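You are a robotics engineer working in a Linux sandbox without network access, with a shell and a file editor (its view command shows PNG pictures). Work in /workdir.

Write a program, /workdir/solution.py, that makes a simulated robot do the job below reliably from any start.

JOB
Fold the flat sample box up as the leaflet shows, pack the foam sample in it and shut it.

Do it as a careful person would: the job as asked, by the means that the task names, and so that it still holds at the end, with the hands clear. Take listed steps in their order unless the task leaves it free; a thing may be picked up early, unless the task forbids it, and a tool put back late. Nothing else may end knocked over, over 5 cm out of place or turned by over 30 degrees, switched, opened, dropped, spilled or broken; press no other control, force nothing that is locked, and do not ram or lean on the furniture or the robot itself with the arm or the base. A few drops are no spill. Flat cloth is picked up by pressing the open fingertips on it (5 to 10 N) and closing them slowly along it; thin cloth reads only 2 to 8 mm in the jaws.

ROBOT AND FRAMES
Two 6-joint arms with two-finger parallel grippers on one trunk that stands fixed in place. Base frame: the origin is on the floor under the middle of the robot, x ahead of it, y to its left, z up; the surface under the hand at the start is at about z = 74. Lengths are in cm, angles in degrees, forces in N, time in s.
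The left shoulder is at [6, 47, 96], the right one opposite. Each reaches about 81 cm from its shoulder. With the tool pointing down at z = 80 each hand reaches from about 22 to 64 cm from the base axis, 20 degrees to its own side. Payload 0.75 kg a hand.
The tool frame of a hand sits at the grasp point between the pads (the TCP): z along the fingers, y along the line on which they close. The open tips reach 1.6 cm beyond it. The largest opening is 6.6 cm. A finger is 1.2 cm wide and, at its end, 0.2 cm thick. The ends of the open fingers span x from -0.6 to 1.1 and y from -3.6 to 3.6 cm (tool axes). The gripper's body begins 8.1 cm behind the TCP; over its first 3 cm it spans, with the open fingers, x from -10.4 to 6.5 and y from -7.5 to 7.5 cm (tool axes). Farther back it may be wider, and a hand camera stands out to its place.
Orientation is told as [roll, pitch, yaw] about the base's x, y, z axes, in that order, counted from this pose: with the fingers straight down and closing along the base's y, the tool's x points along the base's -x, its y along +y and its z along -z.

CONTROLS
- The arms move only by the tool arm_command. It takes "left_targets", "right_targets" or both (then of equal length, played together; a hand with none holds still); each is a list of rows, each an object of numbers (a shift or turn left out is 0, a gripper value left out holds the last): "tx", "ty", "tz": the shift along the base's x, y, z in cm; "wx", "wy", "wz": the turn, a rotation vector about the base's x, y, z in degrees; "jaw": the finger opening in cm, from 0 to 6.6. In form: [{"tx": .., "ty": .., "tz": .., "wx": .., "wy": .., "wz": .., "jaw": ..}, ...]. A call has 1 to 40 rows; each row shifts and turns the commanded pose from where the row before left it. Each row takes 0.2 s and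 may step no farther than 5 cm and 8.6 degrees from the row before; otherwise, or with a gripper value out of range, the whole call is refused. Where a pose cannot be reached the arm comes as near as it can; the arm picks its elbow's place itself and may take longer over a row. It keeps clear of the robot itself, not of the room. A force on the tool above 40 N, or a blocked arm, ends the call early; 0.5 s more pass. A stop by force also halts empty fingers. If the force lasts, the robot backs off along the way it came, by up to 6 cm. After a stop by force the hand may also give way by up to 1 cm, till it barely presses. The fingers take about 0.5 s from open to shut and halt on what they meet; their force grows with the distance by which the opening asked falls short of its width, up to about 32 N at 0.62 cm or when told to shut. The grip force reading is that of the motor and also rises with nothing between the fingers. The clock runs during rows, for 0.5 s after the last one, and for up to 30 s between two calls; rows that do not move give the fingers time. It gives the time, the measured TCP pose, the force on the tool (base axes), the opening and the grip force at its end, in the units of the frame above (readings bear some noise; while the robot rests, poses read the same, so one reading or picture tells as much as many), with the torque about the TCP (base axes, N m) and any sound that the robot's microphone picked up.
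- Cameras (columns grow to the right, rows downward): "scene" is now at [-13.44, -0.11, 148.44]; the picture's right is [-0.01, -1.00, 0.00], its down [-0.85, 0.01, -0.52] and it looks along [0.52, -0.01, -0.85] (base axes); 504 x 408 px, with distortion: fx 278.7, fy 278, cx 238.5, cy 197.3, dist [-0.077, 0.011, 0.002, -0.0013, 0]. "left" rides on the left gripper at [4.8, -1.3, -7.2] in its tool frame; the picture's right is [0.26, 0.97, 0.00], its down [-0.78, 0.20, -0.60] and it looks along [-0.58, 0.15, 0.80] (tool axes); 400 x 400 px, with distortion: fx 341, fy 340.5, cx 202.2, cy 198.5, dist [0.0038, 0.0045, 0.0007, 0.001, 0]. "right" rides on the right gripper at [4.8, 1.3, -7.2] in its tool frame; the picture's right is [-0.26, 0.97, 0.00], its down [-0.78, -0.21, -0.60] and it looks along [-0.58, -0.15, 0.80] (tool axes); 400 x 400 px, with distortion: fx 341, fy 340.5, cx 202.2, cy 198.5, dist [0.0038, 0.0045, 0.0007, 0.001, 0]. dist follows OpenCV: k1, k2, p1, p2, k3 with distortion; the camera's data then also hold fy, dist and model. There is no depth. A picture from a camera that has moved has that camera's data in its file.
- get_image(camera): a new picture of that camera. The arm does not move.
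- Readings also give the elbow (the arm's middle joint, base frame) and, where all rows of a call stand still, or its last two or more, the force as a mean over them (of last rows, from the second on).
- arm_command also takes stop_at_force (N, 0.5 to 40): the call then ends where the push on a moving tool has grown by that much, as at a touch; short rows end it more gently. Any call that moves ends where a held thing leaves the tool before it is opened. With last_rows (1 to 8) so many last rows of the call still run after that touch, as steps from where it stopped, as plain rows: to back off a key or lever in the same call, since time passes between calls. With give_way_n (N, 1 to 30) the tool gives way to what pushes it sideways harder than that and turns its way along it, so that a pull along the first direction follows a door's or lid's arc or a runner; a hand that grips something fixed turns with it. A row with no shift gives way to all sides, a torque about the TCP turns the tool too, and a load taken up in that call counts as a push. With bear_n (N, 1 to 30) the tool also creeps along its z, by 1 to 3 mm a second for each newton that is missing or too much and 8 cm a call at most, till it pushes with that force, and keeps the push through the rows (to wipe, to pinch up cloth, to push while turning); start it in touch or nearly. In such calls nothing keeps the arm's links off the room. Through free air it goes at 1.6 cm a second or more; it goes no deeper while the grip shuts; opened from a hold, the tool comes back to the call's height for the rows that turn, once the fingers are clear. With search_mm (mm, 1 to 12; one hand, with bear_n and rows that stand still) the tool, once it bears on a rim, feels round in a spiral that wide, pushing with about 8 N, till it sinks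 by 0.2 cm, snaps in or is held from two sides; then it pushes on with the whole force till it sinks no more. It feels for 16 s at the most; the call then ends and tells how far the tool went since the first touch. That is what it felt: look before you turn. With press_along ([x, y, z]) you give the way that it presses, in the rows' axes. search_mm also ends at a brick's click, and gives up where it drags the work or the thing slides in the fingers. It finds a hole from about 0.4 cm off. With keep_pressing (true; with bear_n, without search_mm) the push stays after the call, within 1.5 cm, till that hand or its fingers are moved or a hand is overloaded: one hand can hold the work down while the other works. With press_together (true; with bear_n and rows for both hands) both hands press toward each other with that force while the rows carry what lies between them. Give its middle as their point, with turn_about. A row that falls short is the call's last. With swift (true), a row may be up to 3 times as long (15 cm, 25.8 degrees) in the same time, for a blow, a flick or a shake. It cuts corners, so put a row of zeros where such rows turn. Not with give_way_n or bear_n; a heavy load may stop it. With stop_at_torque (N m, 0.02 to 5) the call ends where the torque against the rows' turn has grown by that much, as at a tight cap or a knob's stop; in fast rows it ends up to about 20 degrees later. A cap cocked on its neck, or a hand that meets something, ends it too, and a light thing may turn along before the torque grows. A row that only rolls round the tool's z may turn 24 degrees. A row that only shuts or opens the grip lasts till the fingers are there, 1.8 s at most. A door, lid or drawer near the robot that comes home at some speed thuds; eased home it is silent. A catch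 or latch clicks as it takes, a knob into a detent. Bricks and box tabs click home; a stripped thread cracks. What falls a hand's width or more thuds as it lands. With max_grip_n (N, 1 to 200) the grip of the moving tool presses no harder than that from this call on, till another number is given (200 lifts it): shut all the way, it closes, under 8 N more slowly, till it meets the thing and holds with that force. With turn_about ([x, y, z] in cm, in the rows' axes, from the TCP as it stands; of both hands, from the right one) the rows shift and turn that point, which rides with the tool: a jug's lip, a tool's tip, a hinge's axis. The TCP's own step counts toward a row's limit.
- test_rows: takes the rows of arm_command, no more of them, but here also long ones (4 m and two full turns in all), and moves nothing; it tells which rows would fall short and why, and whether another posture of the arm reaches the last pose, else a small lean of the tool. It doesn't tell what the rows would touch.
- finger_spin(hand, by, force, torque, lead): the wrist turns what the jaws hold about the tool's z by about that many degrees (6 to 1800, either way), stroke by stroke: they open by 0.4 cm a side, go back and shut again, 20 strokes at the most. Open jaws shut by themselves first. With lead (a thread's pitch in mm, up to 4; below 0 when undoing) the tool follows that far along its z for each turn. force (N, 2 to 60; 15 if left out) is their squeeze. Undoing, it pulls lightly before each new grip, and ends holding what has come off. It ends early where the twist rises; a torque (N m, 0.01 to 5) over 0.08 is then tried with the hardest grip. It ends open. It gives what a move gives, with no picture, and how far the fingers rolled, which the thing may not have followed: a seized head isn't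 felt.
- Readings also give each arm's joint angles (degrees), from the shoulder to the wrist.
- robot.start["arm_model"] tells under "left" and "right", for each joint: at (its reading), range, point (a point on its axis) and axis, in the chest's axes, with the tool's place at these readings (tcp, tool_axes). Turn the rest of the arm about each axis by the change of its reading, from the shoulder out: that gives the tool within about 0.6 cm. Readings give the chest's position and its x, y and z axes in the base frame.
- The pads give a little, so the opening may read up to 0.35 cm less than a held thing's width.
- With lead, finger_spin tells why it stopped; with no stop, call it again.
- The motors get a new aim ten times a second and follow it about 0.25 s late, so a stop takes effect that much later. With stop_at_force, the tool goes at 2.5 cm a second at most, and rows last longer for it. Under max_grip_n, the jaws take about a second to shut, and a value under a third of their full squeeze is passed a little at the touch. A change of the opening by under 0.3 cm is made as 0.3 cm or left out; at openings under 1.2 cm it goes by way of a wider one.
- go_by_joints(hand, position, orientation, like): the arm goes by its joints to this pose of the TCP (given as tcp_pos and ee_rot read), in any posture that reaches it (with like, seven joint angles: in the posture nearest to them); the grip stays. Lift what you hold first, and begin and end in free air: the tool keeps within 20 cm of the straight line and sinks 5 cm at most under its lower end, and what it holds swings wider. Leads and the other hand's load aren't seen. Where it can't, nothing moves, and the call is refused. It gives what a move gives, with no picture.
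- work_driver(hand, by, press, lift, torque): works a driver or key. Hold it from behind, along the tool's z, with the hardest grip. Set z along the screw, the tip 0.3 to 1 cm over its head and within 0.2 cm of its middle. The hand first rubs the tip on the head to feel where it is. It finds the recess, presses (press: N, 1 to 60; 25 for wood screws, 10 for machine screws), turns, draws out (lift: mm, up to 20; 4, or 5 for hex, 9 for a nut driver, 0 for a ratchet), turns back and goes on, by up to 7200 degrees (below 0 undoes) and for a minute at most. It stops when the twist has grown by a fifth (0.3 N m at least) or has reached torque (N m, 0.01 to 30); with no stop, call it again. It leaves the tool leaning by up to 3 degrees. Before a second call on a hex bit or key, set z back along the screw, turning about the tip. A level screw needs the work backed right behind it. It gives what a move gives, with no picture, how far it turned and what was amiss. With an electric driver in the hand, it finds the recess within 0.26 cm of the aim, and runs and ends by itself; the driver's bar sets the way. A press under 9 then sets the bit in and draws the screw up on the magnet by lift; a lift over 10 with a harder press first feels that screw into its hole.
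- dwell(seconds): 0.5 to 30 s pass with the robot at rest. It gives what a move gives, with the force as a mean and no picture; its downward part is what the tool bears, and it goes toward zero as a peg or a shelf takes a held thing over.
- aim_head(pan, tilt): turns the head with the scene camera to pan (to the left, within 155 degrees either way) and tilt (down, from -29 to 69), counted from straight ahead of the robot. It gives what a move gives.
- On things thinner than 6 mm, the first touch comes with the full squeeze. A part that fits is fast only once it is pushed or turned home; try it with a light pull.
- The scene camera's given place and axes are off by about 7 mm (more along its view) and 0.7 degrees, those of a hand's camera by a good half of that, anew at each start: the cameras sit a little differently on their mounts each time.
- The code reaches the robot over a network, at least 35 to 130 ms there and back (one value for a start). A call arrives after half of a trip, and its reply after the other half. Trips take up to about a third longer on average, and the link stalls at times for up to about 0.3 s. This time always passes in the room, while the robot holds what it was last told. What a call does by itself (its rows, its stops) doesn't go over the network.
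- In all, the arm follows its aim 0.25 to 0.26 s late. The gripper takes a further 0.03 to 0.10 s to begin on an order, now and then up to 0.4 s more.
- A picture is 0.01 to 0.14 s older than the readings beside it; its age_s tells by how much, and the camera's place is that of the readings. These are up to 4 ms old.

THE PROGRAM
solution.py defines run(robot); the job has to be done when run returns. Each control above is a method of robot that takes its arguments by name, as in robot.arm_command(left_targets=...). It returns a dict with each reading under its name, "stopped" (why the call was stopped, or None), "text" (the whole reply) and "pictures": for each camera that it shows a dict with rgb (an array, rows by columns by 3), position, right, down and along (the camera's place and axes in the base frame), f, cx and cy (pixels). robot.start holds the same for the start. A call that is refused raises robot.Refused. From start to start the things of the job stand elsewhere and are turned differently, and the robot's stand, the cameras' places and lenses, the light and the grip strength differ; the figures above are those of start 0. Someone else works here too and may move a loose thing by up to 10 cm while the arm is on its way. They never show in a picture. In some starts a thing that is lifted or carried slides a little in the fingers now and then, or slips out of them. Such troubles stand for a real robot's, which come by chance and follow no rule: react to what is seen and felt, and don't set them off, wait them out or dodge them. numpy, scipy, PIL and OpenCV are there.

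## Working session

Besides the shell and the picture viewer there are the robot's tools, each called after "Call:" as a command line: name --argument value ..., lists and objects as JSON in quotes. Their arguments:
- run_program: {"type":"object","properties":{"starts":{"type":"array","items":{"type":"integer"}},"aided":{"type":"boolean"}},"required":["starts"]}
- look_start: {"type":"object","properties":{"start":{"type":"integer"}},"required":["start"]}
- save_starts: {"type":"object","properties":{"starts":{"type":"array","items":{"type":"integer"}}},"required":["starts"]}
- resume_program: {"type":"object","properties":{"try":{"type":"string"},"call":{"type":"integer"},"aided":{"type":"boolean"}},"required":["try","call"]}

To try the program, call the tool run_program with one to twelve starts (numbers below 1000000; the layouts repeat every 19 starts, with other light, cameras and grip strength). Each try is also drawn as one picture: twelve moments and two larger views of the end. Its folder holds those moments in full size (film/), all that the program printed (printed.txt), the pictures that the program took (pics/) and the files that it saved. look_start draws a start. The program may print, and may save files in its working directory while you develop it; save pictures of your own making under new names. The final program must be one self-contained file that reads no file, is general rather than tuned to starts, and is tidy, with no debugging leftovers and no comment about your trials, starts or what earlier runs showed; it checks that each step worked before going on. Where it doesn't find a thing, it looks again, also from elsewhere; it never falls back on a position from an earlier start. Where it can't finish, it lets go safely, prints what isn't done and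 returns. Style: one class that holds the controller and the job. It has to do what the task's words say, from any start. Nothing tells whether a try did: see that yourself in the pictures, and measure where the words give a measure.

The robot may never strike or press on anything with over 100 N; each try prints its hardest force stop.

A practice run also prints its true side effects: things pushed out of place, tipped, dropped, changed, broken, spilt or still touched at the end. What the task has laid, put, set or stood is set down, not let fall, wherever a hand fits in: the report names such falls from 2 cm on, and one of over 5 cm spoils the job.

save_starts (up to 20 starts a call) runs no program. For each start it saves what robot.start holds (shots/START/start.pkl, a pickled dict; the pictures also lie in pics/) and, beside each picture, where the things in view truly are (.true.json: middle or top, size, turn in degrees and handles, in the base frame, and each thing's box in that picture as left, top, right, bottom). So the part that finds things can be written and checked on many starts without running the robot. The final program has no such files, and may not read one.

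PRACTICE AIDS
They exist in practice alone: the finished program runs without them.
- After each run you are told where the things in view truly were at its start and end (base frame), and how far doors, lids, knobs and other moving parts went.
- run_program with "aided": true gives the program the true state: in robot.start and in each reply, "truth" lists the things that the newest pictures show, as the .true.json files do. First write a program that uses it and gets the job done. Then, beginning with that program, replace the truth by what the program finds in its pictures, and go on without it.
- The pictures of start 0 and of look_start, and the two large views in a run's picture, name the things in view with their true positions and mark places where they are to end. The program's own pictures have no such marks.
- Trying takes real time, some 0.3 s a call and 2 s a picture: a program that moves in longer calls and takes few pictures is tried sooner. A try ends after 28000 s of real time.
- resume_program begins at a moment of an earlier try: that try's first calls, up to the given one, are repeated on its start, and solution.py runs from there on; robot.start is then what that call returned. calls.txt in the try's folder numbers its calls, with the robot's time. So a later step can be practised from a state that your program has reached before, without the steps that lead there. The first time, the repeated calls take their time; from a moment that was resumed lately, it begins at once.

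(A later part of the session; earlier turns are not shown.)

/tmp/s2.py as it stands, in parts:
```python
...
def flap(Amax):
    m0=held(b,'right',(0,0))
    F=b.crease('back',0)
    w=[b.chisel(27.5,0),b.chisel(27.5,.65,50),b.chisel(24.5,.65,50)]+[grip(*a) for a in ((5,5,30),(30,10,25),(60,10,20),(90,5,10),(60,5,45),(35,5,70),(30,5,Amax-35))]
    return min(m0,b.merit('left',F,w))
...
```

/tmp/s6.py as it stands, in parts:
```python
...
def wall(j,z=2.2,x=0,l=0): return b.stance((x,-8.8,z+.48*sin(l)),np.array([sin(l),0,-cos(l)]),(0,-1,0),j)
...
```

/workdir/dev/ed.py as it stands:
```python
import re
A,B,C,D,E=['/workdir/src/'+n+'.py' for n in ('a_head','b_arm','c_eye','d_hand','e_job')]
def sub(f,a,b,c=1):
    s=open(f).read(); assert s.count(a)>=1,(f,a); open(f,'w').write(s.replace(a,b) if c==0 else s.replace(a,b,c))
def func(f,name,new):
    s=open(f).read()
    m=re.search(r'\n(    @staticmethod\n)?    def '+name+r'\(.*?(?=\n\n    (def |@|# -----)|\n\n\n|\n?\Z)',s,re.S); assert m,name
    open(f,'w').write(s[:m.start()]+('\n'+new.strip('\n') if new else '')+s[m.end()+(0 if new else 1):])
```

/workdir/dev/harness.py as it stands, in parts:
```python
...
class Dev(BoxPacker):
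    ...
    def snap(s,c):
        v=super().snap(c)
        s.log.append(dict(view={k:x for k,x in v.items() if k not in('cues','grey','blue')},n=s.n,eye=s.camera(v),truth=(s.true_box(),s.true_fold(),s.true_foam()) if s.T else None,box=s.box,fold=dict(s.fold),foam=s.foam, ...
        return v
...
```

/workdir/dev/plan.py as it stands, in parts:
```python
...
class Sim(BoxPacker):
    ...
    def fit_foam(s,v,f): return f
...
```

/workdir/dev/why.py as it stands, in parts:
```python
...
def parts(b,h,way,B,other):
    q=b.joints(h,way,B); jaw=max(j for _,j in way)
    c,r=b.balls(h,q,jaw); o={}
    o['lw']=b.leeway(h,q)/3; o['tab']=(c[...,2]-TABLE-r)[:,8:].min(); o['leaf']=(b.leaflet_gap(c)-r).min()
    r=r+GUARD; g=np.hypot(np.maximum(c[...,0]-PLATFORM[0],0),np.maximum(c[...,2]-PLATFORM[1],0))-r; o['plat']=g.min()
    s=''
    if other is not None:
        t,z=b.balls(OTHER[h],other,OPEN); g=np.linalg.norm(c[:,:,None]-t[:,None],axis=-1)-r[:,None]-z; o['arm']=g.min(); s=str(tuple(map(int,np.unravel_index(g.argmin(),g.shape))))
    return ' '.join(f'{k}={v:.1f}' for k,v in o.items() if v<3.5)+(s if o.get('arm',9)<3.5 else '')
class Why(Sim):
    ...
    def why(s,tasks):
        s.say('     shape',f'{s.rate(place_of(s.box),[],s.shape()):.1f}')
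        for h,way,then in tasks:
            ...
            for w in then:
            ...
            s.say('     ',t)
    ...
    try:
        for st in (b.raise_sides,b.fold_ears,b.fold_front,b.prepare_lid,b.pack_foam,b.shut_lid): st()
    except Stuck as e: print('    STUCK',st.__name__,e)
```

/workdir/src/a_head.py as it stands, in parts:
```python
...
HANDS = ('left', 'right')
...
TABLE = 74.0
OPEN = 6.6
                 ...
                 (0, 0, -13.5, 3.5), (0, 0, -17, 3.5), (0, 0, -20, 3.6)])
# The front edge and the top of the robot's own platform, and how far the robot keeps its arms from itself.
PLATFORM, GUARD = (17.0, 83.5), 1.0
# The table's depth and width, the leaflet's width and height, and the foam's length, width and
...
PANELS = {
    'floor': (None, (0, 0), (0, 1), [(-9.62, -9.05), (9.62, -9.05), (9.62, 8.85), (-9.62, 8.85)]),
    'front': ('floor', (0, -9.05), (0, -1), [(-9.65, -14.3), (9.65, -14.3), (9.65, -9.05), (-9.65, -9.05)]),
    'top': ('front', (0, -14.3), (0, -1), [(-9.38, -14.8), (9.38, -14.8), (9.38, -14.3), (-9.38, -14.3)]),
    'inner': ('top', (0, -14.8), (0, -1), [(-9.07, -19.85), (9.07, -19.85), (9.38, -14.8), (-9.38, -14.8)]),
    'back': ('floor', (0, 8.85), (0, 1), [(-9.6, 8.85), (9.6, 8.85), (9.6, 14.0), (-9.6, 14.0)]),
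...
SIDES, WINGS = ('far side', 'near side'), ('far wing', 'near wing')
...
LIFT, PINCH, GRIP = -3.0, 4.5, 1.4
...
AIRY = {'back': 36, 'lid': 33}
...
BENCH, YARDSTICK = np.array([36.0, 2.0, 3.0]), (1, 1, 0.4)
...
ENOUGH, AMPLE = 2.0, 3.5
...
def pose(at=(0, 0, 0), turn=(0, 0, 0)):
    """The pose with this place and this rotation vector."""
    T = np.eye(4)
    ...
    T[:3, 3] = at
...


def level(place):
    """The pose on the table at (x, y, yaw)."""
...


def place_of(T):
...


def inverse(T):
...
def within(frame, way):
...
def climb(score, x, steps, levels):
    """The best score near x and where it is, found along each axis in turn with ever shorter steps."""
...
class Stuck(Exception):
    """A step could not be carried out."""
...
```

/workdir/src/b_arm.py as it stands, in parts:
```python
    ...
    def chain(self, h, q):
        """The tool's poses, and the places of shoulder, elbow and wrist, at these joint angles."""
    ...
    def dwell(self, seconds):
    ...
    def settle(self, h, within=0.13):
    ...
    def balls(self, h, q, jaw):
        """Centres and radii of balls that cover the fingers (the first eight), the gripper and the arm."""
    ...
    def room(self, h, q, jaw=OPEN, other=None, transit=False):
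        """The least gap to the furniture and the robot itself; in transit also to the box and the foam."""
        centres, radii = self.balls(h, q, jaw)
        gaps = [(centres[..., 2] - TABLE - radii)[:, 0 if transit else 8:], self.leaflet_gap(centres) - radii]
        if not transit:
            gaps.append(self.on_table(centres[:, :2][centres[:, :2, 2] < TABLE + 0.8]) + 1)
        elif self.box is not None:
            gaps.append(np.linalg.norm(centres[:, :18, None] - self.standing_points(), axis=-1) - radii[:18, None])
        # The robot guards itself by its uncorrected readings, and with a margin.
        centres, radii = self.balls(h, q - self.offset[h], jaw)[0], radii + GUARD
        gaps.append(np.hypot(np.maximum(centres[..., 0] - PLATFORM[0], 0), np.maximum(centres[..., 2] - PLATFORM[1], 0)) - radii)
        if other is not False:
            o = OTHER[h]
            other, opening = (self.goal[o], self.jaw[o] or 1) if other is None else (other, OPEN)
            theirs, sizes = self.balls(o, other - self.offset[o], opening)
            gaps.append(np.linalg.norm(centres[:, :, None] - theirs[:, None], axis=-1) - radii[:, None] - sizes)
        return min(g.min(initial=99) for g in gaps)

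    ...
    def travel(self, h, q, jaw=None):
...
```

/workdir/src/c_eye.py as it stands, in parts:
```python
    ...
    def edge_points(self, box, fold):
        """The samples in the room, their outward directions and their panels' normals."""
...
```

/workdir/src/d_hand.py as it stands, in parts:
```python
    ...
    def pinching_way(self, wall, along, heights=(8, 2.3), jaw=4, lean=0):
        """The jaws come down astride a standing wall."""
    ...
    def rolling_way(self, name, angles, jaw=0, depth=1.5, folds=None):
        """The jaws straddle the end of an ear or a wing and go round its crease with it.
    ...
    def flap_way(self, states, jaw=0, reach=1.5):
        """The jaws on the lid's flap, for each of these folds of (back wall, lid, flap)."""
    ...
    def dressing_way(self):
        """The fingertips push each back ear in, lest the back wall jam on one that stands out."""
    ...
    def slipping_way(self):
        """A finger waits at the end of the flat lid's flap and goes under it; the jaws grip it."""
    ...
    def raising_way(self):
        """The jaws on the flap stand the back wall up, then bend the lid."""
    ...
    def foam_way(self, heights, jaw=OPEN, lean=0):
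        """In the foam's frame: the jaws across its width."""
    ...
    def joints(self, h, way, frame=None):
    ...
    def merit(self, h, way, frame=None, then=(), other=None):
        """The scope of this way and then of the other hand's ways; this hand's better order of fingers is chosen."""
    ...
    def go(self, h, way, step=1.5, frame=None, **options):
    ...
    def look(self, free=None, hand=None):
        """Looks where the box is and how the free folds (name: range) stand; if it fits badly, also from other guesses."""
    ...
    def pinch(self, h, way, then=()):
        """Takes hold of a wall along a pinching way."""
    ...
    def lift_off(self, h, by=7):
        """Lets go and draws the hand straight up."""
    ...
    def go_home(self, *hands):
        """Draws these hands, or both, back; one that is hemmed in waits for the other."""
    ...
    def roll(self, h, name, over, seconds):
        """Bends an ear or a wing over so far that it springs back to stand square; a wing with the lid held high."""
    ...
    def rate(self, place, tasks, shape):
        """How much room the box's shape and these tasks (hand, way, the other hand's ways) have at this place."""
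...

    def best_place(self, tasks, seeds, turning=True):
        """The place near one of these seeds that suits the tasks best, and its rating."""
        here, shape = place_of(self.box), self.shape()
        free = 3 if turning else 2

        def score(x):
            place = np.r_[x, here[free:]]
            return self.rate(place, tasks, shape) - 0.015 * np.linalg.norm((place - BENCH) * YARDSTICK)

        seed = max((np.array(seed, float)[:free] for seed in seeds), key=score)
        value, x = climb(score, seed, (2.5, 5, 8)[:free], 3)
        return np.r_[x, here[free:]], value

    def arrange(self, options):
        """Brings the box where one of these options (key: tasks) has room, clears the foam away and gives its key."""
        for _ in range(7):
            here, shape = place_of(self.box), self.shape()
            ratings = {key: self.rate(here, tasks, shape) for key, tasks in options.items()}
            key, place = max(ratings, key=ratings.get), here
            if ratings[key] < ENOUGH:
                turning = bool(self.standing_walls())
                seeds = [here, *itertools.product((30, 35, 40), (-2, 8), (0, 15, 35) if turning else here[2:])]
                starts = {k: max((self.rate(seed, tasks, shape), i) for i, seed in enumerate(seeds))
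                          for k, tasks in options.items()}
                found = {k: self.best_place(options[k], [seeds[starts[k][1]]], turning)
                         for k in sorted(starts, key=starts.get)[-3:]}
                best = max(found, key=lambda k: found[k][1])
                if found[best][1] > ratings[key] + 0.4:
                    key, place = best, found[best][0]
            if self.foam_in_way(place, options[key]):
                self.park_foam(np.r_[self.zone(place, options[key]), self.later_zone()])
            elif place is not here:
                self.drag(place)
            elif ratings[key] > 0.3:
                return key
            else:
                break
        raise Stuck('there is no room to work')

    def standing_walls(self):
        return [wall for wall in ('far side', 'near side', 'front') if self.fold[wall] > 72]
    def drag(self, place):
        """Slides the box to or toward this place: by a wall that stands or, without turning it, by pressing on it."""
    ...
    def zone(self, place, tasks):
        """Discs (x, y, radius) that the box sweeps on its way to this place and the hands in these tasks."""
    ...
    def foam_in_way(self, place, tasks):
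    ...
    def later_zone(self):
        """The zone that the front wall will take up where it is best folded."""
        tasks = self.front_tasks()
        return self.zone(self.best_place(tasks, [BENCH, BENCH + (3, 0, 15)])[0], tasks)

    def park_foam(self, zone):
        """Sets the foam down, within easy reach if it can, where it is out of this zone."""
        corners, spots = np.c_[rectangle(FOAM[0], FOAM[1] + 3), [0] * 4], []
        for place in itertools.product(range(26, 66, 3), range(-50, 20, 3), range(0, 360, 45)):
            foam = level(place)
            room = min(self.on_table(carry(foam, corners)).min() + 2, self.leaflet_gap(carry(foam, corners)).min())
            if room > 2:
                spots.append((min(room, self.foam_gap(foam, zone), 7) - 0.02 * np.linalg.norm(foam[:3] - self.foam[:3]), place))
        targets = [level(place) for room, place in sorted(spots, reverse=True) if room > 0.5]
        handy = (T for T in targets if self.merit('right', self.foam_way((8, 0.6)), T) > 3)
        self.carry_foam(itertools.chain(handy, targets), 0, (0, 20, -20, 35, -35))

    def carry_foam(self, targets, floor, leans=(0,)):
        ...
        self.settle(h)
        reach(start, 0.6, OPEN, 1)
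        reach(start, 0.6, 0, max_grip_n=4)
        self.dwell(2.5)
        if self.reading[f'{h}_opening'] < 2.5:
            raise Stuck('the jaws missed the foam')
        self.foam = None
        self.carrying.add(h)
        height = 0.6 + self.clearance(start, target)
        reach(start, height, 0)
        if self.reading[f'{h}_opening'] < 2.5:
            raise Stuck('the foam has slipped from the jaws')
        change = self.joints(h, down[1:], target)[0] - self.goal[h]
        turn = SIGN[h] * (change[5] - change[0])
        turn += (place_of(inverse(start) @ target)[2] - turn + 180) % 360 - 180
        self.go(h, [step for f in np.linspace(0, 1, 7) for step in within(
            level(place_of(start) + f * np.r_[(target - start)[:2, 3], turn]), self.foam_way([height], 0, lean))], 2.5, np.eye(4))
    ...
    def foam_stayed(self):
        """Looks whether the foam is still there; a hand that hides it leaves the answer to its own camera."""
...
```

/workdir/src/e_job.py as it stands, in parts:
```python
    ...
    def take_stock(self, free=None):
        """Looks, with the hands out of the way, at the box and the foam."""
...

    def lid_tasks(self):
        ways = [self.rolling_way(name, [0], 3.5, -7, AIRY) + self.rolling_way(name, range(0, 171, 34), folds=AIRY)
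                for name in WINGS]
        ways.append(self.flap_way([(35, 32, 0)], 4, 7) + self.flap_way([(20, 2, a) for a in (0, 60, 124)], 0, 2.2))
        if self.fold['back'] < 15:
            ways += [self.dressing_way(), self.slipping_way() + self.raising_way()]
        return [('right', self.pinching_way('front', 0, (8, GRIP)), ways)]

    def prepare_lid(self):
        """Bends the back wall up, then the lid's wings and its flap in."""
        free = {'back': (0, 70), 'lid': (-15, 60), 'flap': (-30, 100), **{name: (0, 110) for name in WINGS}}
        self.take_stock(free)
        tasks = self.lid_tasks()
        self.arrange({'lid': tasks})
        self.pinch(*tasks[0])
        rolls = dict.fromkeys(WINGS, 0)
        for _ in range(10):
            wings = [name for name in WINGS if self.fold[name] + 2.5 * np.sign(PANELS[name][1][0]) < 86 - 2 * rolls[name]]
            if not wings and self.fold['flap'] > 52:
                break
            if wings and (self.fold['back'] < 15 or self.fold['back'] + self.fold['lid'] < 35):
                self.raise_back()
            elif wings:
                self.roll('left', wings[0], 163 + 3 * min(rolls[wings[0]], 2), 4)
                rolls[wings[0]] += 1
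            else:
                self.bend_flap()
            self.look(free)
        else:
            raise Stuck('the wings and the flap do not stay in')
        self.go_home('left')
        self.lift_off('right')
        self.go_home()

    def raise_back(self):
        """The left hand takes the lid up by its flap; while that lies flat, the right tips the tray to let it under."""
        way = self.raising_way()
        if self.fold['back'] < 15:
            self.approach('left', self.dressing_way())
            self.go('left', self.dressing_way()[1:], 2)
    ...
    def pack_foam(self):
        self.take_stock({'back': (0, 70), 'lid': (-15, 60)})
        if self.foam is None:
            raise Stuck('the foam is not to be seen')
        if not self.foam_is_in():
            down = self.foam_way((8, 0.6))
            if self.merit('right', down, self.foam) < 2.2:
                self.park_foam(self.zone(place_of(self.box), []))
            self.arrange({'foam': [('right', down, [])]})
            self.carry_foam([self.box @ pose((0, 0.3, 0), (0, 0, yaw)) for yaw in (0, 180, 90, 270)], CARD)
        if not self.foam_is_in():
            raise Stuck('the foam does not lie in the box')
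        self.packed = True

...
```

```bash
cd /workdir && python3 - <<'EOF'
exec(open('/workdir/dev/ed.py').read())
sub(A,"""# The front edge and the top of the robot's own platform, and how far the robot keeps its arms from itself.
PLATFORM, GUARD = (17.0, 83.5), 1.0""","""# The front edge and the top of the robot's own platform.
PLATFORM = (17.0, 83.5)""")
sub(B,"""        # The robot guards itself by its uncorrected readings, and with a margin.
        centres, radii = self.balls(h, q - self.offset[h], jaw)[0], radii + GUARD
        gaps.append(np.hypot(np.maximum(centres[..., 0] - PLATFORM[0], 0), np.maximum(centres[..., 2] - PLATFORM[1], 0)) - radii)
""","""        # The robot guards itself by its uncorrected readings and with a margin; what is left beyond that is surer.
        centres = self.balls(h, q - self.offset[h], jaw)[0]
        gaps.append(1.5 * (np.linalg.norm(np.maximum(centres[..., ::2] - PLATFORM, 0), axis=-1) - radii - 1.8))
""")
sub(B,"gaps.append(np.linalg.norm(centres[:, :, None] - theirs[:, None], axis=-1) - radii[:, None] - sizes)",
      "gaps.append(2 * (np.linalg.norm(centres[:, :, None] - theirs[:, None], axis=-1) - radii[:, None] - sizes - 1))")
func(D,'best_place','''
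    def best_place(self, tasks, seed, turning=True):
        """The place near this seed that suits the tasks best, and its rating."""
        shape, free = self.shape(), 3 if turning else 2

        def score(x):
            place = np.r_[x, seed[free:]]
            return self.rate(place, tasks, shape) - 0.015 * np.linalg.norm((place - BENCH) * YARDSTICK)

        value, x = climb(score, seed[:free], (2.5, 5, 8)[:free], 3)
        return np.r_[x, seed[free:]], value
''')
func(D,'arrange','''
    def arrange(self, options):
        """Brings the box where one of these options (key: tasks) has room, clears the foam away and gives its key."""
        for _ in range(8):
            here, shape, turning = place_of(self.box), self.shape(), bool(self.standing_walls())
            ratings = {key: self.rate(here, tasks, shape) for key, tasks in options.items()}
            key, place = max(ratings, key=ratings.get), here
            if ratings[key] < ENOUGH:
                seeds = [here, *itertools.product((30, 35, 40), (-9, 0, 9), (0, 15, 35) if turning else here[2:])]
                starts = sorted(itertools.product(options, seeds), key=lambda s: -self.rate(s[1], options[s[0]], shape))
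                best = ratings[key] + 0.4
                for i, (option, seed) in enumerate(starts[:14]):
                    if i >= 3 and best > ENOUGH - 0.2:
                        break
                    found, value = self.best_place(options[option], seed, turning)
                    if value > best:
                        best, key, place = value, option, found
            if self.foam_in_way(place, options[key]):
                self.park_foam(np.r_[self.zone(place, options[key]), self.later_zone()])
            elif place is not here:
                self.drag(place)
            elif ratings[key] > 0.3:
                return key
            else:
                break
        raise Stuck('there is no room to work')
''')
sub(D,"self.best_place(tasks, [BENCH, BENCH + (3, 0, 15)])[0]","self.best_place(tasks, BENCH + (2, 0, 5))[0]")
func(D,'carry_foam','''
    def carrying_way(self, start, target, turn, lean):
        """In the room: the foam goes over the box from one pose to the other, turning by so much."""
        points, change = self.edge_points(self.box, self.fold)[0], np.r_[(target - start)[:2, 3], turn]
        stations = place_of(start) + np.linspace(0, 1, 9)[:, None] * change
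        near = np.linalg.norm(points[:, None, :2] - stations[:, :2], axis=-1).min(1) < 8
        over = self.foam_way([points[near, 2].max(initial=TABLE) - TABLE + 2.1], 0, lean)
        return [within(level(station), over)[0] for station in stations]

    def plan_carry(self, targets):
        """The first of these poses to which a hand can bring the foam with ease, or else the best: (pose, hand, lean, turn)."""
        grips = [(h, lean) for lean in (0, 20, -20, 35, -35) for h in HANDS[::-1]
                 if self.merit(h, self.foam_way((8, 0.6), lean=lean), self.foam) > 0.8]
        best, plan = 0.8, None
        for target in itertools.islice(targets, 60):
            short = place_of(inverse(self.foam) @ target)[2]
            for (h, lean), turn in itertools.product(grips, (short, short - 360 * np.sign(short))):
                down = self.foam_way((8, 0.6), lean=lean)
                way = within(self.foam, down) + self.carrying_way(self.foam, target, turn, lean) + within(target, down)
                if (merit := self.merit(h, way, np.eye(4))) > best:
                    best, plan, flip = merit, (target, h, lean, turn), self.flip[h]
                if best > ENOUGH:
                    return plan
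        if plan is None:
            raise Stuck('no hand can carry the foam')
        self.flip[plan[1]] = flip
        return plan

    def carry_foam(self, targets, floor):
        """Picks the foam up and sets it down, at this height, at one of these poses."""
        target, h, lean, turn = self.plan_carry(targets)

        def reach(frame, height, jaw, step=1.5, **options):
            self.go(h, self.foam_way([height], jaw, lean), step, frame, **options)

        self.travel(h, self.joints(h, self.foam_way([8], OPEN, lean), self.foam)[0], OPEN)
        seen = self.fit_foam(self.snap(h), self.foam) if self.foam_stayed() else None
        if seen is None:
            raise Stuck('the foam is not where it was')
        start = seen @ pose(turn=(0, 0, 180 * ((inverse(self.foam) @ seen)[0, 0] < 0)))
        way = self.carrying_way(start, target, turn + place_of(inverse(start) @ self.foam)[2], lean)
        reach(start, 4.2, OPEN)
        self.settle(h)
        reach(start, 0.6, OPEN, 1)
        reach(start, 0.6, 0, max_grip_n=4)
        self.dwell(2.5)
        if self.reading[f'{h}_opening'] < 2.5:
            raise Stuck('the jaws missed the foam')
        self.foam = None
        self.carrying.add(h)
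        self.go(h, way[:1], 1.5, np.eye(4))
        if self.reading[f'{h}_opening'] < 2.5:
            raise Stuck('the foam has slipped from the jaws')
        self.go(h, way[1:], 2.5, np.eye(4))
        reach(target, 0.6 + floor, 0)
        self.settle(h)
        self.carrying.clear()
        reach(target, 0.6 + floor, OPEN, max_grip_n=200)
        reach(target, 9, OPEN)
        self.foam = target
        self.go_home()
        self.take_stock()
''')
func(D,'clearance','')
sub(D,"self.carry_foam(itertools.chain(handy, targets), 0, (0, 20, -20, 35, -35))","self.carry_foam(itertools.chain(itertools.islice(handy, 30), targets), 0)")
func(E,'lid_tasks','''
    def lid_way(self, name):
        """The left hand's way to bend the back wall, a wing or the flap."""
        if name in WINGS:
            return [self.rolling_way(name, [0], 3.5, -7, AIRY) + self.rolling_way(name, range(0, 171, 34), folds=AIRY)]
        if name == 'flap':
            return [self.flap_way([(35, 32, 0)], 4, 7) + self.flap_way([(20, 2, a) for a in (0, 60, 124)], 0, 2.2)]
        return [self.dressing_way(), self.slipping_way() + self.raising_way()]
''')
func(E,'prepare_lid','''
    def prepare_lid(self):
        """Bends the back wall up, then the lid's wings and its flap in, while the right hand holds the front wall."""
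        free = {'back': (0, 70), 'lid': (-15, 60), 'flap': (-30, 100), **{name: (0, 110) for name in WINGS}}
        self.take_stock(free)
        rolls, grip = dict.fromkeys(WINGS, 0), self.pinching_way('front', 0, (8, GRIP))
        for _ in range(10):
            left = [name for name in WINGS if self.fold[name] + 2.5 * np.sign(PANELS[name][1][0]) < 86 - 2 * rolls[name]]
            if left and (self.fold['back'] < 15 or self.fold['back'] + self.fold['lid'] < 35):
                left.insert(0, 'back')
            left += ['flap'] * int(self.fold['flap'] < 52)
            if self.jaw['right'] == 0 and (not left or min(self.merit('left', way) for way in self.lid_way(left[0])) < 1.5):
                self.go_home('left')
                self.lift_off('right')
                self.go_home()
            if not left:
                return
            if self.jaw['right'] != 0:
                tasks = [('right', grip, [way for name in left for way in self.lid_way(name)])]
                if self.best_place(tasks, BENCH)[1] < ENOUGH - 0.2:
                    tasks = [('right', grip, self.lid_way(left[0]))]
                self.arrange({'lid': tasks})
                self.pinch(*tasks[0])
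            if left[0] in WINGS:
                self.roll('left', left[0], 163 + 3 * min(rolls[left[0]], 2), 4)
                rolls[left[0]] += 1
            else:
                (self.raise_back if left[0] == 'back' else self.bend_flap)()
            self.look(free)
        raise Stuck('the wings and the flap do not stay in')
''')
sub(E,"""            self.arrange({'foam': [('right', down, [])]})""","""            self.arrange({lean: [('right', self.foam_way((8, 0.6), lean=lean), [])] for lean in (0, 20, -20)})""")
s=open('/workdir/dev/why.py').read().replace("r=r+GUARD; g=np.hypot(np.maximum(c[...,0]-PLATFORM[0],0),np.maximum(c[...,2]-PLATFORM[1],0))-r;","g=1.5*(np.hypot(np.maximum(c[...,0]-PLATFORM[0],0),np.maximum(c[...,2]-PLATFORM[1],0))-r-1.8);").replace("g=np.linalg.norm(c[:,:,None]-t[:,None],axis=-1)-r[:,None]-z;","g=2*(np.linalg.norm(c[:,:,None]-t[:,None],axis=-1)-r[:,None]-z-1);")
open('/workdir/dev/why.py','w').write(s)
EOF
(python3 dev/why.py 3 0 > /tmp/w1 & python3 dev/why.py 8 16 > /tmp/w2; wait); cat /tmp/w1 /tmp/w2 | sed 's/  */ /g'
```

```text
3 [32.1 6.4 14. ] table [43. 14. 0.] leaflet [50.2 8.6 -2. ] foam [ 33.4 -19.2 -160. ]
 foam [ 33.4 -19.2 -160. ] -> [ 53. -29. -90.]
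 drag to [29.4 2.5 14. ] got [29.4 2.5 14. ]
 arranged ('left', 4.5, 5) [29.4 2.5 14. ] rate 3.5 3s
 foam [ 53. -29. -90.] -> [ 59. -35. -135.]
 drag to [ 36.2 -12.8 27. ] got [ 36.2 -12.8 27. ]
 arranged ('left', 4, 20) [ 36.2 -12.8 27. ] rate 3.3 5s
 drag to [ 35.6 -14. 37. ] got [ 35.6 -14. 37. ]
 arranged ('right', -4.5, 5) [ 35.6 -14. 37. ] rate 3.2 2s
 arranged ('near front ear', 2) [ 35.6 -14. 37. ] rate 2.5 0s
 drag to [33.1 1.5 4. ] got [33.1 1.5 4. ]
 arranged ('far back ear', 2) [33.1 1.5 4. ] rate 3.5 2s
 drag to [31.9 2.5 -2. ] got [31.9 2.5 -2. ]
 arranged ('far front ear', 2) [31.9 2.5 -2. ] rate 3.5 1s
 drag to [36.2 1.5 2. ] got [33.2 2.2 2. ]
 drag to [36.2 1.5 2. ] got [36.2 1.5 2. ]
 arranged ('near back ear', 2) [36.2 1.5 2. ] rate 2.2 2s
 arranged front [36.2 1.5 2. ] rate 1.1 5s
 shape 2.3
 left plat=1.6 | tab=2.2 leaf=1.1
 right tab=2.2 leaf=1.2 | arm=2.3(2, 8, 12)
 arranged lid [36.2 1.5 2. ] rate 2.3 0s
 drag to [36.9 8.8 19. ] got [36.9 8.8 19. ]
 arranged lid [36.9 8.8 19. ] rate 1.8 5s
 shape 1.9
 right lw=3.0 | leaf=1.8
 drag to [36.2 2.2 4. ] got [36.2 2.3 4. ]
 arranged lid [36.2 2.3 4. ] rate 3.5 1s
 arranged 20 [36.2 2.3 4. ] rate 3.5 0s
 foam [ 59. -35. -135.] -> [ 36.2 2.5 -176. ]
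 arranged shut [36.2 2.3 4. ] rate 2.7 0s
0 [ 31.4 1.5 -12. ] table [44.5 8. 0. ] leaflet [52.2 9.1 -2. ] foam [ 34.4 -22.8 118. ]
 foam [ 34.4 -22.8 118. ] -> [ 50. -32. 90.]
 arranged ('right', -4.5, 5) [ 31.4 1.5 -12. ] rate 3.0 1s
 foam [ 50. -32. 90.] -> [ 56. -38. 90.]
 drag to [ 36.2 -10.2 29. ] got [ 36.2 -10.2 29. ]
 arranged ('left', 4, 20) [ 36.2 -10.2 29. ] rate 3.5 5s
 drag to [ 38.8 -14. 25. ] got [ 38.7 -14. 25. ]
 arranged ('right', -4.5, 5) [ 38.7 -14. 25. ] rate 3.5 2s
 drag to [35. 2.5 3. ] got [35. 2.5 3. ]
 arranged ('far back ear', 2) [35. 2.5 3. ] rate 3.5 2s
 arranged ('near front ear', 2) [35. 2.5 3. ] rate 2.2 0s
 drag to [36.2 2.2 2. ] got [36.2 2.2 2. ]
 arranged ('near back ear', 2) [36.2 2.2 2. ] rate 2.2 1s
 drag to [36.9 2.2 2. ] got [36.9 2.2 2. ]
 arranged front [36.9 2.2 2. ] rate 2.2 1s
 arranged lid [36.9 2.2 2. ] rate 3.5 0s
 drag to [36.9 9. 15. ] got [36.9 9. 15. ]
 arranged lid [36.9 9. 15. ] rate 2.4 1s
 drag to [36.2 1.2 4. ] got [36.2 1.2 4. ]
 arranged 0 [36.2 1.2 4. ] rate 3.5 0s
 foam [ 56. -38. 90.] -> [36.2 1.5 4. ]
 arranged shut [36.2 1.2 4. ] rate 2.7 0s
8 [35.4 11.3 61. ] table [43. 24.5 42.5] leaflet [54.3 26.7 46. ] foam [ 56.3 -8.9 170. ]
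 foam [ 56.3 -8.9 170. ] -> [ 59. -26. 135.]
 drag to [33.1 0. 61. ] got [33.1 0. 61. ]
 arranged ('left', 4.5, 5) [33.1 0. 61. ] rate 2.3 3s
 drag to [38.1 9. 29. ] got [38.1 9. 29. ]
 arranged ('left', 4, 0) [38.1 9. 29. ] rate 3.5 2s
 drag to [39.4 9. 29. ] got [39.4 9. 29. ]
 arranged ('left', 0, 12) [39.4 9. 29. ] rate 2.3 2s
 drag to [36.2 0. 5. ] got [36.2 -0. 5. ]
 arranged ('far back ear', 2) [36.2 -0. 5. ] rate 3.5 2s
 arranged ('far front ear', 2) [36.2 -0. 5. ] rate 3.4 0s
 drag to [38.1 2.5 12. ] got [38.1 2.5 12. ]
 arranged front [38.1 2.5 12. ] rate 2.2 2s
 drag to [40. 1.2 17. ] got [40. 1.3 17. ]
 arranged lid [40. 1.3 17. ] rate 2.4 2s
 drag to [41.9 -1.2 35. ] got [41.9 -1.2 35. ]
 arranged lid [41.9 -1.2 35. ] rate 3.5 1s
 drag to [36.2 6.5 11. ] got [36.2 6.5 11. ]
 arranged lid [36.2 6.5 11. ] rate 3.5 1s
 arranged 20 [36.2 6.5 11. ] rate 3.4 0s
 foam [ 59. -26. 135.] -> [ 36.2 6.8 -169. ]
 arranged shut [36.2 6.5 11. ] rate 2.7 0s
16 [26.9 8. 30. ] table [45.5 14.5 3.5] leaflet [51. 19.9 0. ] foam [ 38.3 -15.2 40. ]
 foam [ 38.3 -15.2 40. ] -> [ 62. -35. 90.]
 drag to [30. 0. 30.] got [30. 0. 30.]
 arranged ('left', 4.5, 5) [30. 0. 30.] rate 3.5 2s
 drag to [36.2 -0.2 29. ] got [36.2 -0.2 29. ]
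 arranged ('left', 4, 0) [36.2 -0.2 29. ] rate 3.5 1s
 drag to [ 40. -10.2 19. ] got [38.5 -6.2 23. ]
 drag to [ 40. -10.2 19. ] got [ 40. -10.2 19. ]
 arranged ('right', -4.5, 5) [ 40. -10.2 19. ] rate 3.5 5s
 arranged ('far front ear', 2) [ 40. -10.2 19. ] rate 3.5 0s
 drag to [33.8 1.5 4. ] got [33.8 1.5 4. ]
 arranged ('far back ear', 2) [33.8 1.5 4. ] rate 3.5 1s
 drag to [ 38.8 -10.2 15. ] got [ 38.8 -10.2 15. ]
 arranged ('near back ear', 2) [ 38.8 -10.2 15. ] rate 2.6 1s
 drag to [37.5 1.5 6. ] got [37.5 1.5 6. ]
 arranged front [37.5 1.5 6. ] rate 2.2 1s
 arranged lid [37.5 1.5 6. ] rate 2.8 0s
 drag to [ 41.9 -10.2 37. ] got [ 41.9 -10.2 37. ]
 arranged lid [ 41.9 -10.2 37. ] rate 3.5 1s
 !! left leeway -2 room 13.2 ['roll:1209', 'prepare_lid:1656', '<module>:30']
 !! left leeway 0 room 20.6 ['travel:446', 'go_home:1165', 'prepare_lid:1644', '<module>:30']
 drag to [36.2 2.2 4. ] got [36.2 2.3 4. ]
 arranged lid [36.2 2.3 4. ] rate 3.5 1s
 arranged 20 [36.2 2.3 4. ] rate 3.5 0s
 foam [ 62. -35. 90.] -> [36.2 2.5 4. ]
 arranged shut [36.2 2.3 4. ] rate 2.7 0s
```

```bash
cd /workdir; ls; wc -l src/*.py dev/harness.py; cat mk.sh; cat dev/harness.py
```

```text
__pycache__
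dev
mk.sh
o.sh
pics
runs
shots
solution.py
src
start0
t.sh
v.sh
   192 src/a_head.py
   255 src/b_arm.py
   458 src/c_eye.py
   496 src/d_hand.py
   416 src/e_job.py
     4 src/z_run.py
    98 dev/harness.py
  1919 total
#!/bin/bash
# mk.sh [checkpoint paths under runs, without .pkl, comma separated] [experiment]
cd /workdir; R=""
if [ -n "$1" ] && [ "$1" != "-" ]; then for c in ${1//,/ }; do R="$R'$(ls /workdir/runs/$c.pkl)',"; done; fi
(cat src/[a-y]_*.py; echo "RESUME=[$R]"; cat dev/harness.py; if [ -n "$2" ]; then cat dev/$2.py; fi) > solution.py
python3 -m py_compile solution.py

import pickle, time, traceback
np.set_printoptions(precision=1,suppress=True,linewidth=200)
STEPS=['get_ready','raise_sides','fold_ears','fold_front','prepare_lid','pack_foam','shut_lid']
STOP=None; TRIES=2
class Halt(Exception): pass
def short(k): return ''.join(w[0] for w in k.split()) if ' ' in k else k
class Tap:
    def __init__(s,r,own): s.r=r; s.own=own; s.start=r.start; s.Refused=r.Refused
    def __getattr__(s,n):
        def f(**k):
            o=getattr(s.r,n)(**k); s.own.got(o,n); return o
        return f
class Dev(BoxPacker):
    def __init__(s,robot):
        s.n=0; s.T={}; s.log=[]; s.out=open('out.txt','w'); s.clock=0; s.txt=open('texts.txt','w'); s.fresh=set(); s.stage=0; s.tries={}; s.trace=[]
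        s.got(robot.start,'start'); s.n=0
        super().__init__(Tap(robot,s))
        if robot.start.get('clock',0)>1:
            c=min((pickle.load(open(f,'rb')) for f in RESUME),key=lambda c:abs(c['clock']-robot.start['clock'])+np.abs(c['reading']['left_tcp_pos']-np.array(robot.start['left_tcp_pos'])).sum())
            s.__dict__.update(c); s.tries={}
    def got(s,o,n):
        print(s.n+1,n,o.get('text','').split('truth')[0][:1500],file=s.txt,flush=True)
        s.n+=1; s.clock=o.get('clock',s.clock)
        for t in o.get('truth',[]): s.T[t['name'].replace('flat sample box ','')]=t
        s.fresh={t['name'].replace('flat sample box ','') for t in o.get('truth',[])}
        if o.get('stopped'): s.p(f' #{s.n} STOPPED',o['stopped'][:150])
        for l in re.findall('heard: (.*)',o.get('text','')): s.p(f' #{s.n} heard',l)
    def p(s,*a): print(*a,file=s.out,flush=True)
    def note(s,reading,moved=None,went=0):
        super().note(reading,moved,went)
        if moved and s.box is not None:
            import inspect
            s.trace.append(s.line_for('<'.join([f.function+':'+str(f.lineno) for f in inspect.stack(0)[1:9] if f.function not in('play','move','go','f','run','main')][:2]),moved))
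    def snap(s,c):
        v=super().snap(c)
        s.log.append(dict(view={k:x for k,x in v.items() if k not in('cues','grey','blue')},n=s.n,eye=s.camera(v),truth=(s.true_box(),s.true_fold(),s.true_foam()) if s.T else None,box=s.box,fold=dict(s.fold),foam=s.foam,fresh=s.fresh,mount=s.mount[c].copy(),q=dict(s.q),offset=dict(s.offset)))
        return v
    def mark(s,name):
        d={k:v for k,v in s.__dict__.items() if k not in('robot','out','log','txt','trace')}
        d['sightings']=[({k:x for k,x in v.items() if k not in('cues','grey','blue','rgb')},*r) for v,*r in s.sightings]
        pickle.dump(d,open(f'ck_{name}.pkl','wb')); s.p(f'== {name} call {s.n} t={s.clock:.0f} cpu={time.process_time():.0f}')
    TN={'front':'front wall','top':'wall top','inner':'inner wall','back':'back wall','lid':'lid','flap':'lid flap'}
    for e,f in (('far','right'),('near','left')):
        TN.update({f'{e} side':f'{f} side',f'{e} front ear':f'{f} front ear',f'{e} back ear':f'{f} back ear',f'{e} wing':f'{f} lid wing'})
    def true_fold(s): return {n:float(s.T[s.TN[n]]['now']) if n in s.TN and s.TN[n] in s.T else 0.0 for n in NAMES}
    def true_foam(s):
        f=s.T.get('foam sample'); return f and level((*f['centre'][:2],f['yaw']))
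    def true_box(s):
        ref={'front wall':(0,-9.05),'back wall':(0,8.85),'left side':(-9.62,-.115),'right side':(9.62,-.115)}
        k=[n for n in ref if n in s.T and n in s.fresh]
        if len(k)<2: return None
        A=np.array([ref[n] for n in k])@[1,1j]; P=np.array([s.T[n]['pivot'][:2] for n in k])@[1,1j]
        z=((P-P.mean())*np.conj(A-A.mean())).sum(); z/=abs(z); c=P.mean()-z*A.mean()
        return pose((c.real,c.imag,TABLE),(0,0,np.degrees(np.angle(z))))
    def line_for(s,tag,*hands):
        b=s.true_box(); t=s.T.get('flat sample box',{})
        return ' '.join(map(str,[f'#{s.n} {tag}',*[f"{h[0]}:{carry(inverse(s.box)@s.tool(h),TIP)} miss{s.miss(h)} j{s.reading[h+'_opening']}" for h in hands],
            '' if b is None else place_of(b),*(['tilt',t.get('tilt')] if t.get('tilt') else []),
            ' '.join(f"{short(k)}={v:.0f}" for k,v in s.true_fold().items() if abs(v)>.7 and s.TN.get(k) in s.fresh)]))
    def brief(s,tag,*hands): s.p(s.line_for(tag,*hands))
    def track(s,views,free):
        r=super().track(views,free); l=s.log[-len(views)]; tr=l['truth']; l['fit']=(s.box,dict(s.fold)); l['free']=free
        s.p(f' #{s.n} look {r[0]}/{r[1]}',place_of(s.box),*([f'err{place_of(s.box)-place_of(tr[0])}'] if tr and tr[0] is not None else []),
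            *[f'{short(k)}={s.fold[k]:.0f}'+(f'({tr[1][k]:.0f})' if tr and s.TN.get(k) in l['fresh'] else '') for k in NAMES if k in free or tr and s.TN.get(k) in l['fresh'] and abs(tr[1][k]-s.fold[k])>8])
        return r
    def take_stock(s,*a,**k):
        super().take_stock(*a,**k); t=s.true_foam()
        if s.foam is None or t is not None and np.linalg.norm((s.foam-t)[:2,3])>1: s.p('  foam',None if s.foam is None else place_of(s.foam),'true',None if t is None else place_of(t))
    def calibrate(s):
        f=super().calibrate(); s.cal=f.cost; return f
    def let_go(s):
        s.p('  LET GO',*traceback.format_exc().strip().split('\n')[-1:]); super().let_go()
    def arrange(s,*a,**k):
        t=time.process_time(); r=super().arrange(*a,**k); s.p(' arranged',r,f'{time.process_time()-t:.0f}s'); return r
    def drag(s,place,*a,**k): s.p(' drag to',place); return super().drag(place,*a,**k)
    def carry_foam(s,targets,*a,**k):
        s.p(' carry foam',place_of(s.foam)); super().carry_foam(targets,*a,**k); s.p('  to',s.foam is not None and place_of(s.foam))
def wrap(i,name):
    def f(s):
        if i<s.stage: return
        if name==STOP: s.mark(name); raise Halt
        s.stage=i; k=s.tries[name]=s.tries.get(name,0)+1
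        if k>TRIES: s.mark(name+str(k)); raise Halt
        s.mark(name+('' if k==1 else str(k))); getattr(BoxPacker,name)(s)
        if i==0: s.p(' sightings',[sum(x[0]['name']==h for x in s.sightings) for h in HANDS],f'cost {s.cal:.0f}',*s.offset.values(),'table',place_of(s.table),'leaflet',s.leaflet is not None and place_of(s.leaflet))
        s.stage=i+1
    setattr(Dev,name,f)
for i,name in enumerate(STEPS): wrap(i,name)
def main(d): d.run()
def run(robot):
    d=Dev(robot)
    try: main(d)
    except Halt: pass
    except Exception: d.p(traceback.format_exc()); print('EXC')
    finally:
        pickle.dump(d.log,open('log.pkl','wb')); open('trace.txt','w').write('\n'.join(d.trace)); d.p('end',d.n,d.clock,f'cpu={time.process_time():.0f}')
        if d.T: d.brief('final')
```

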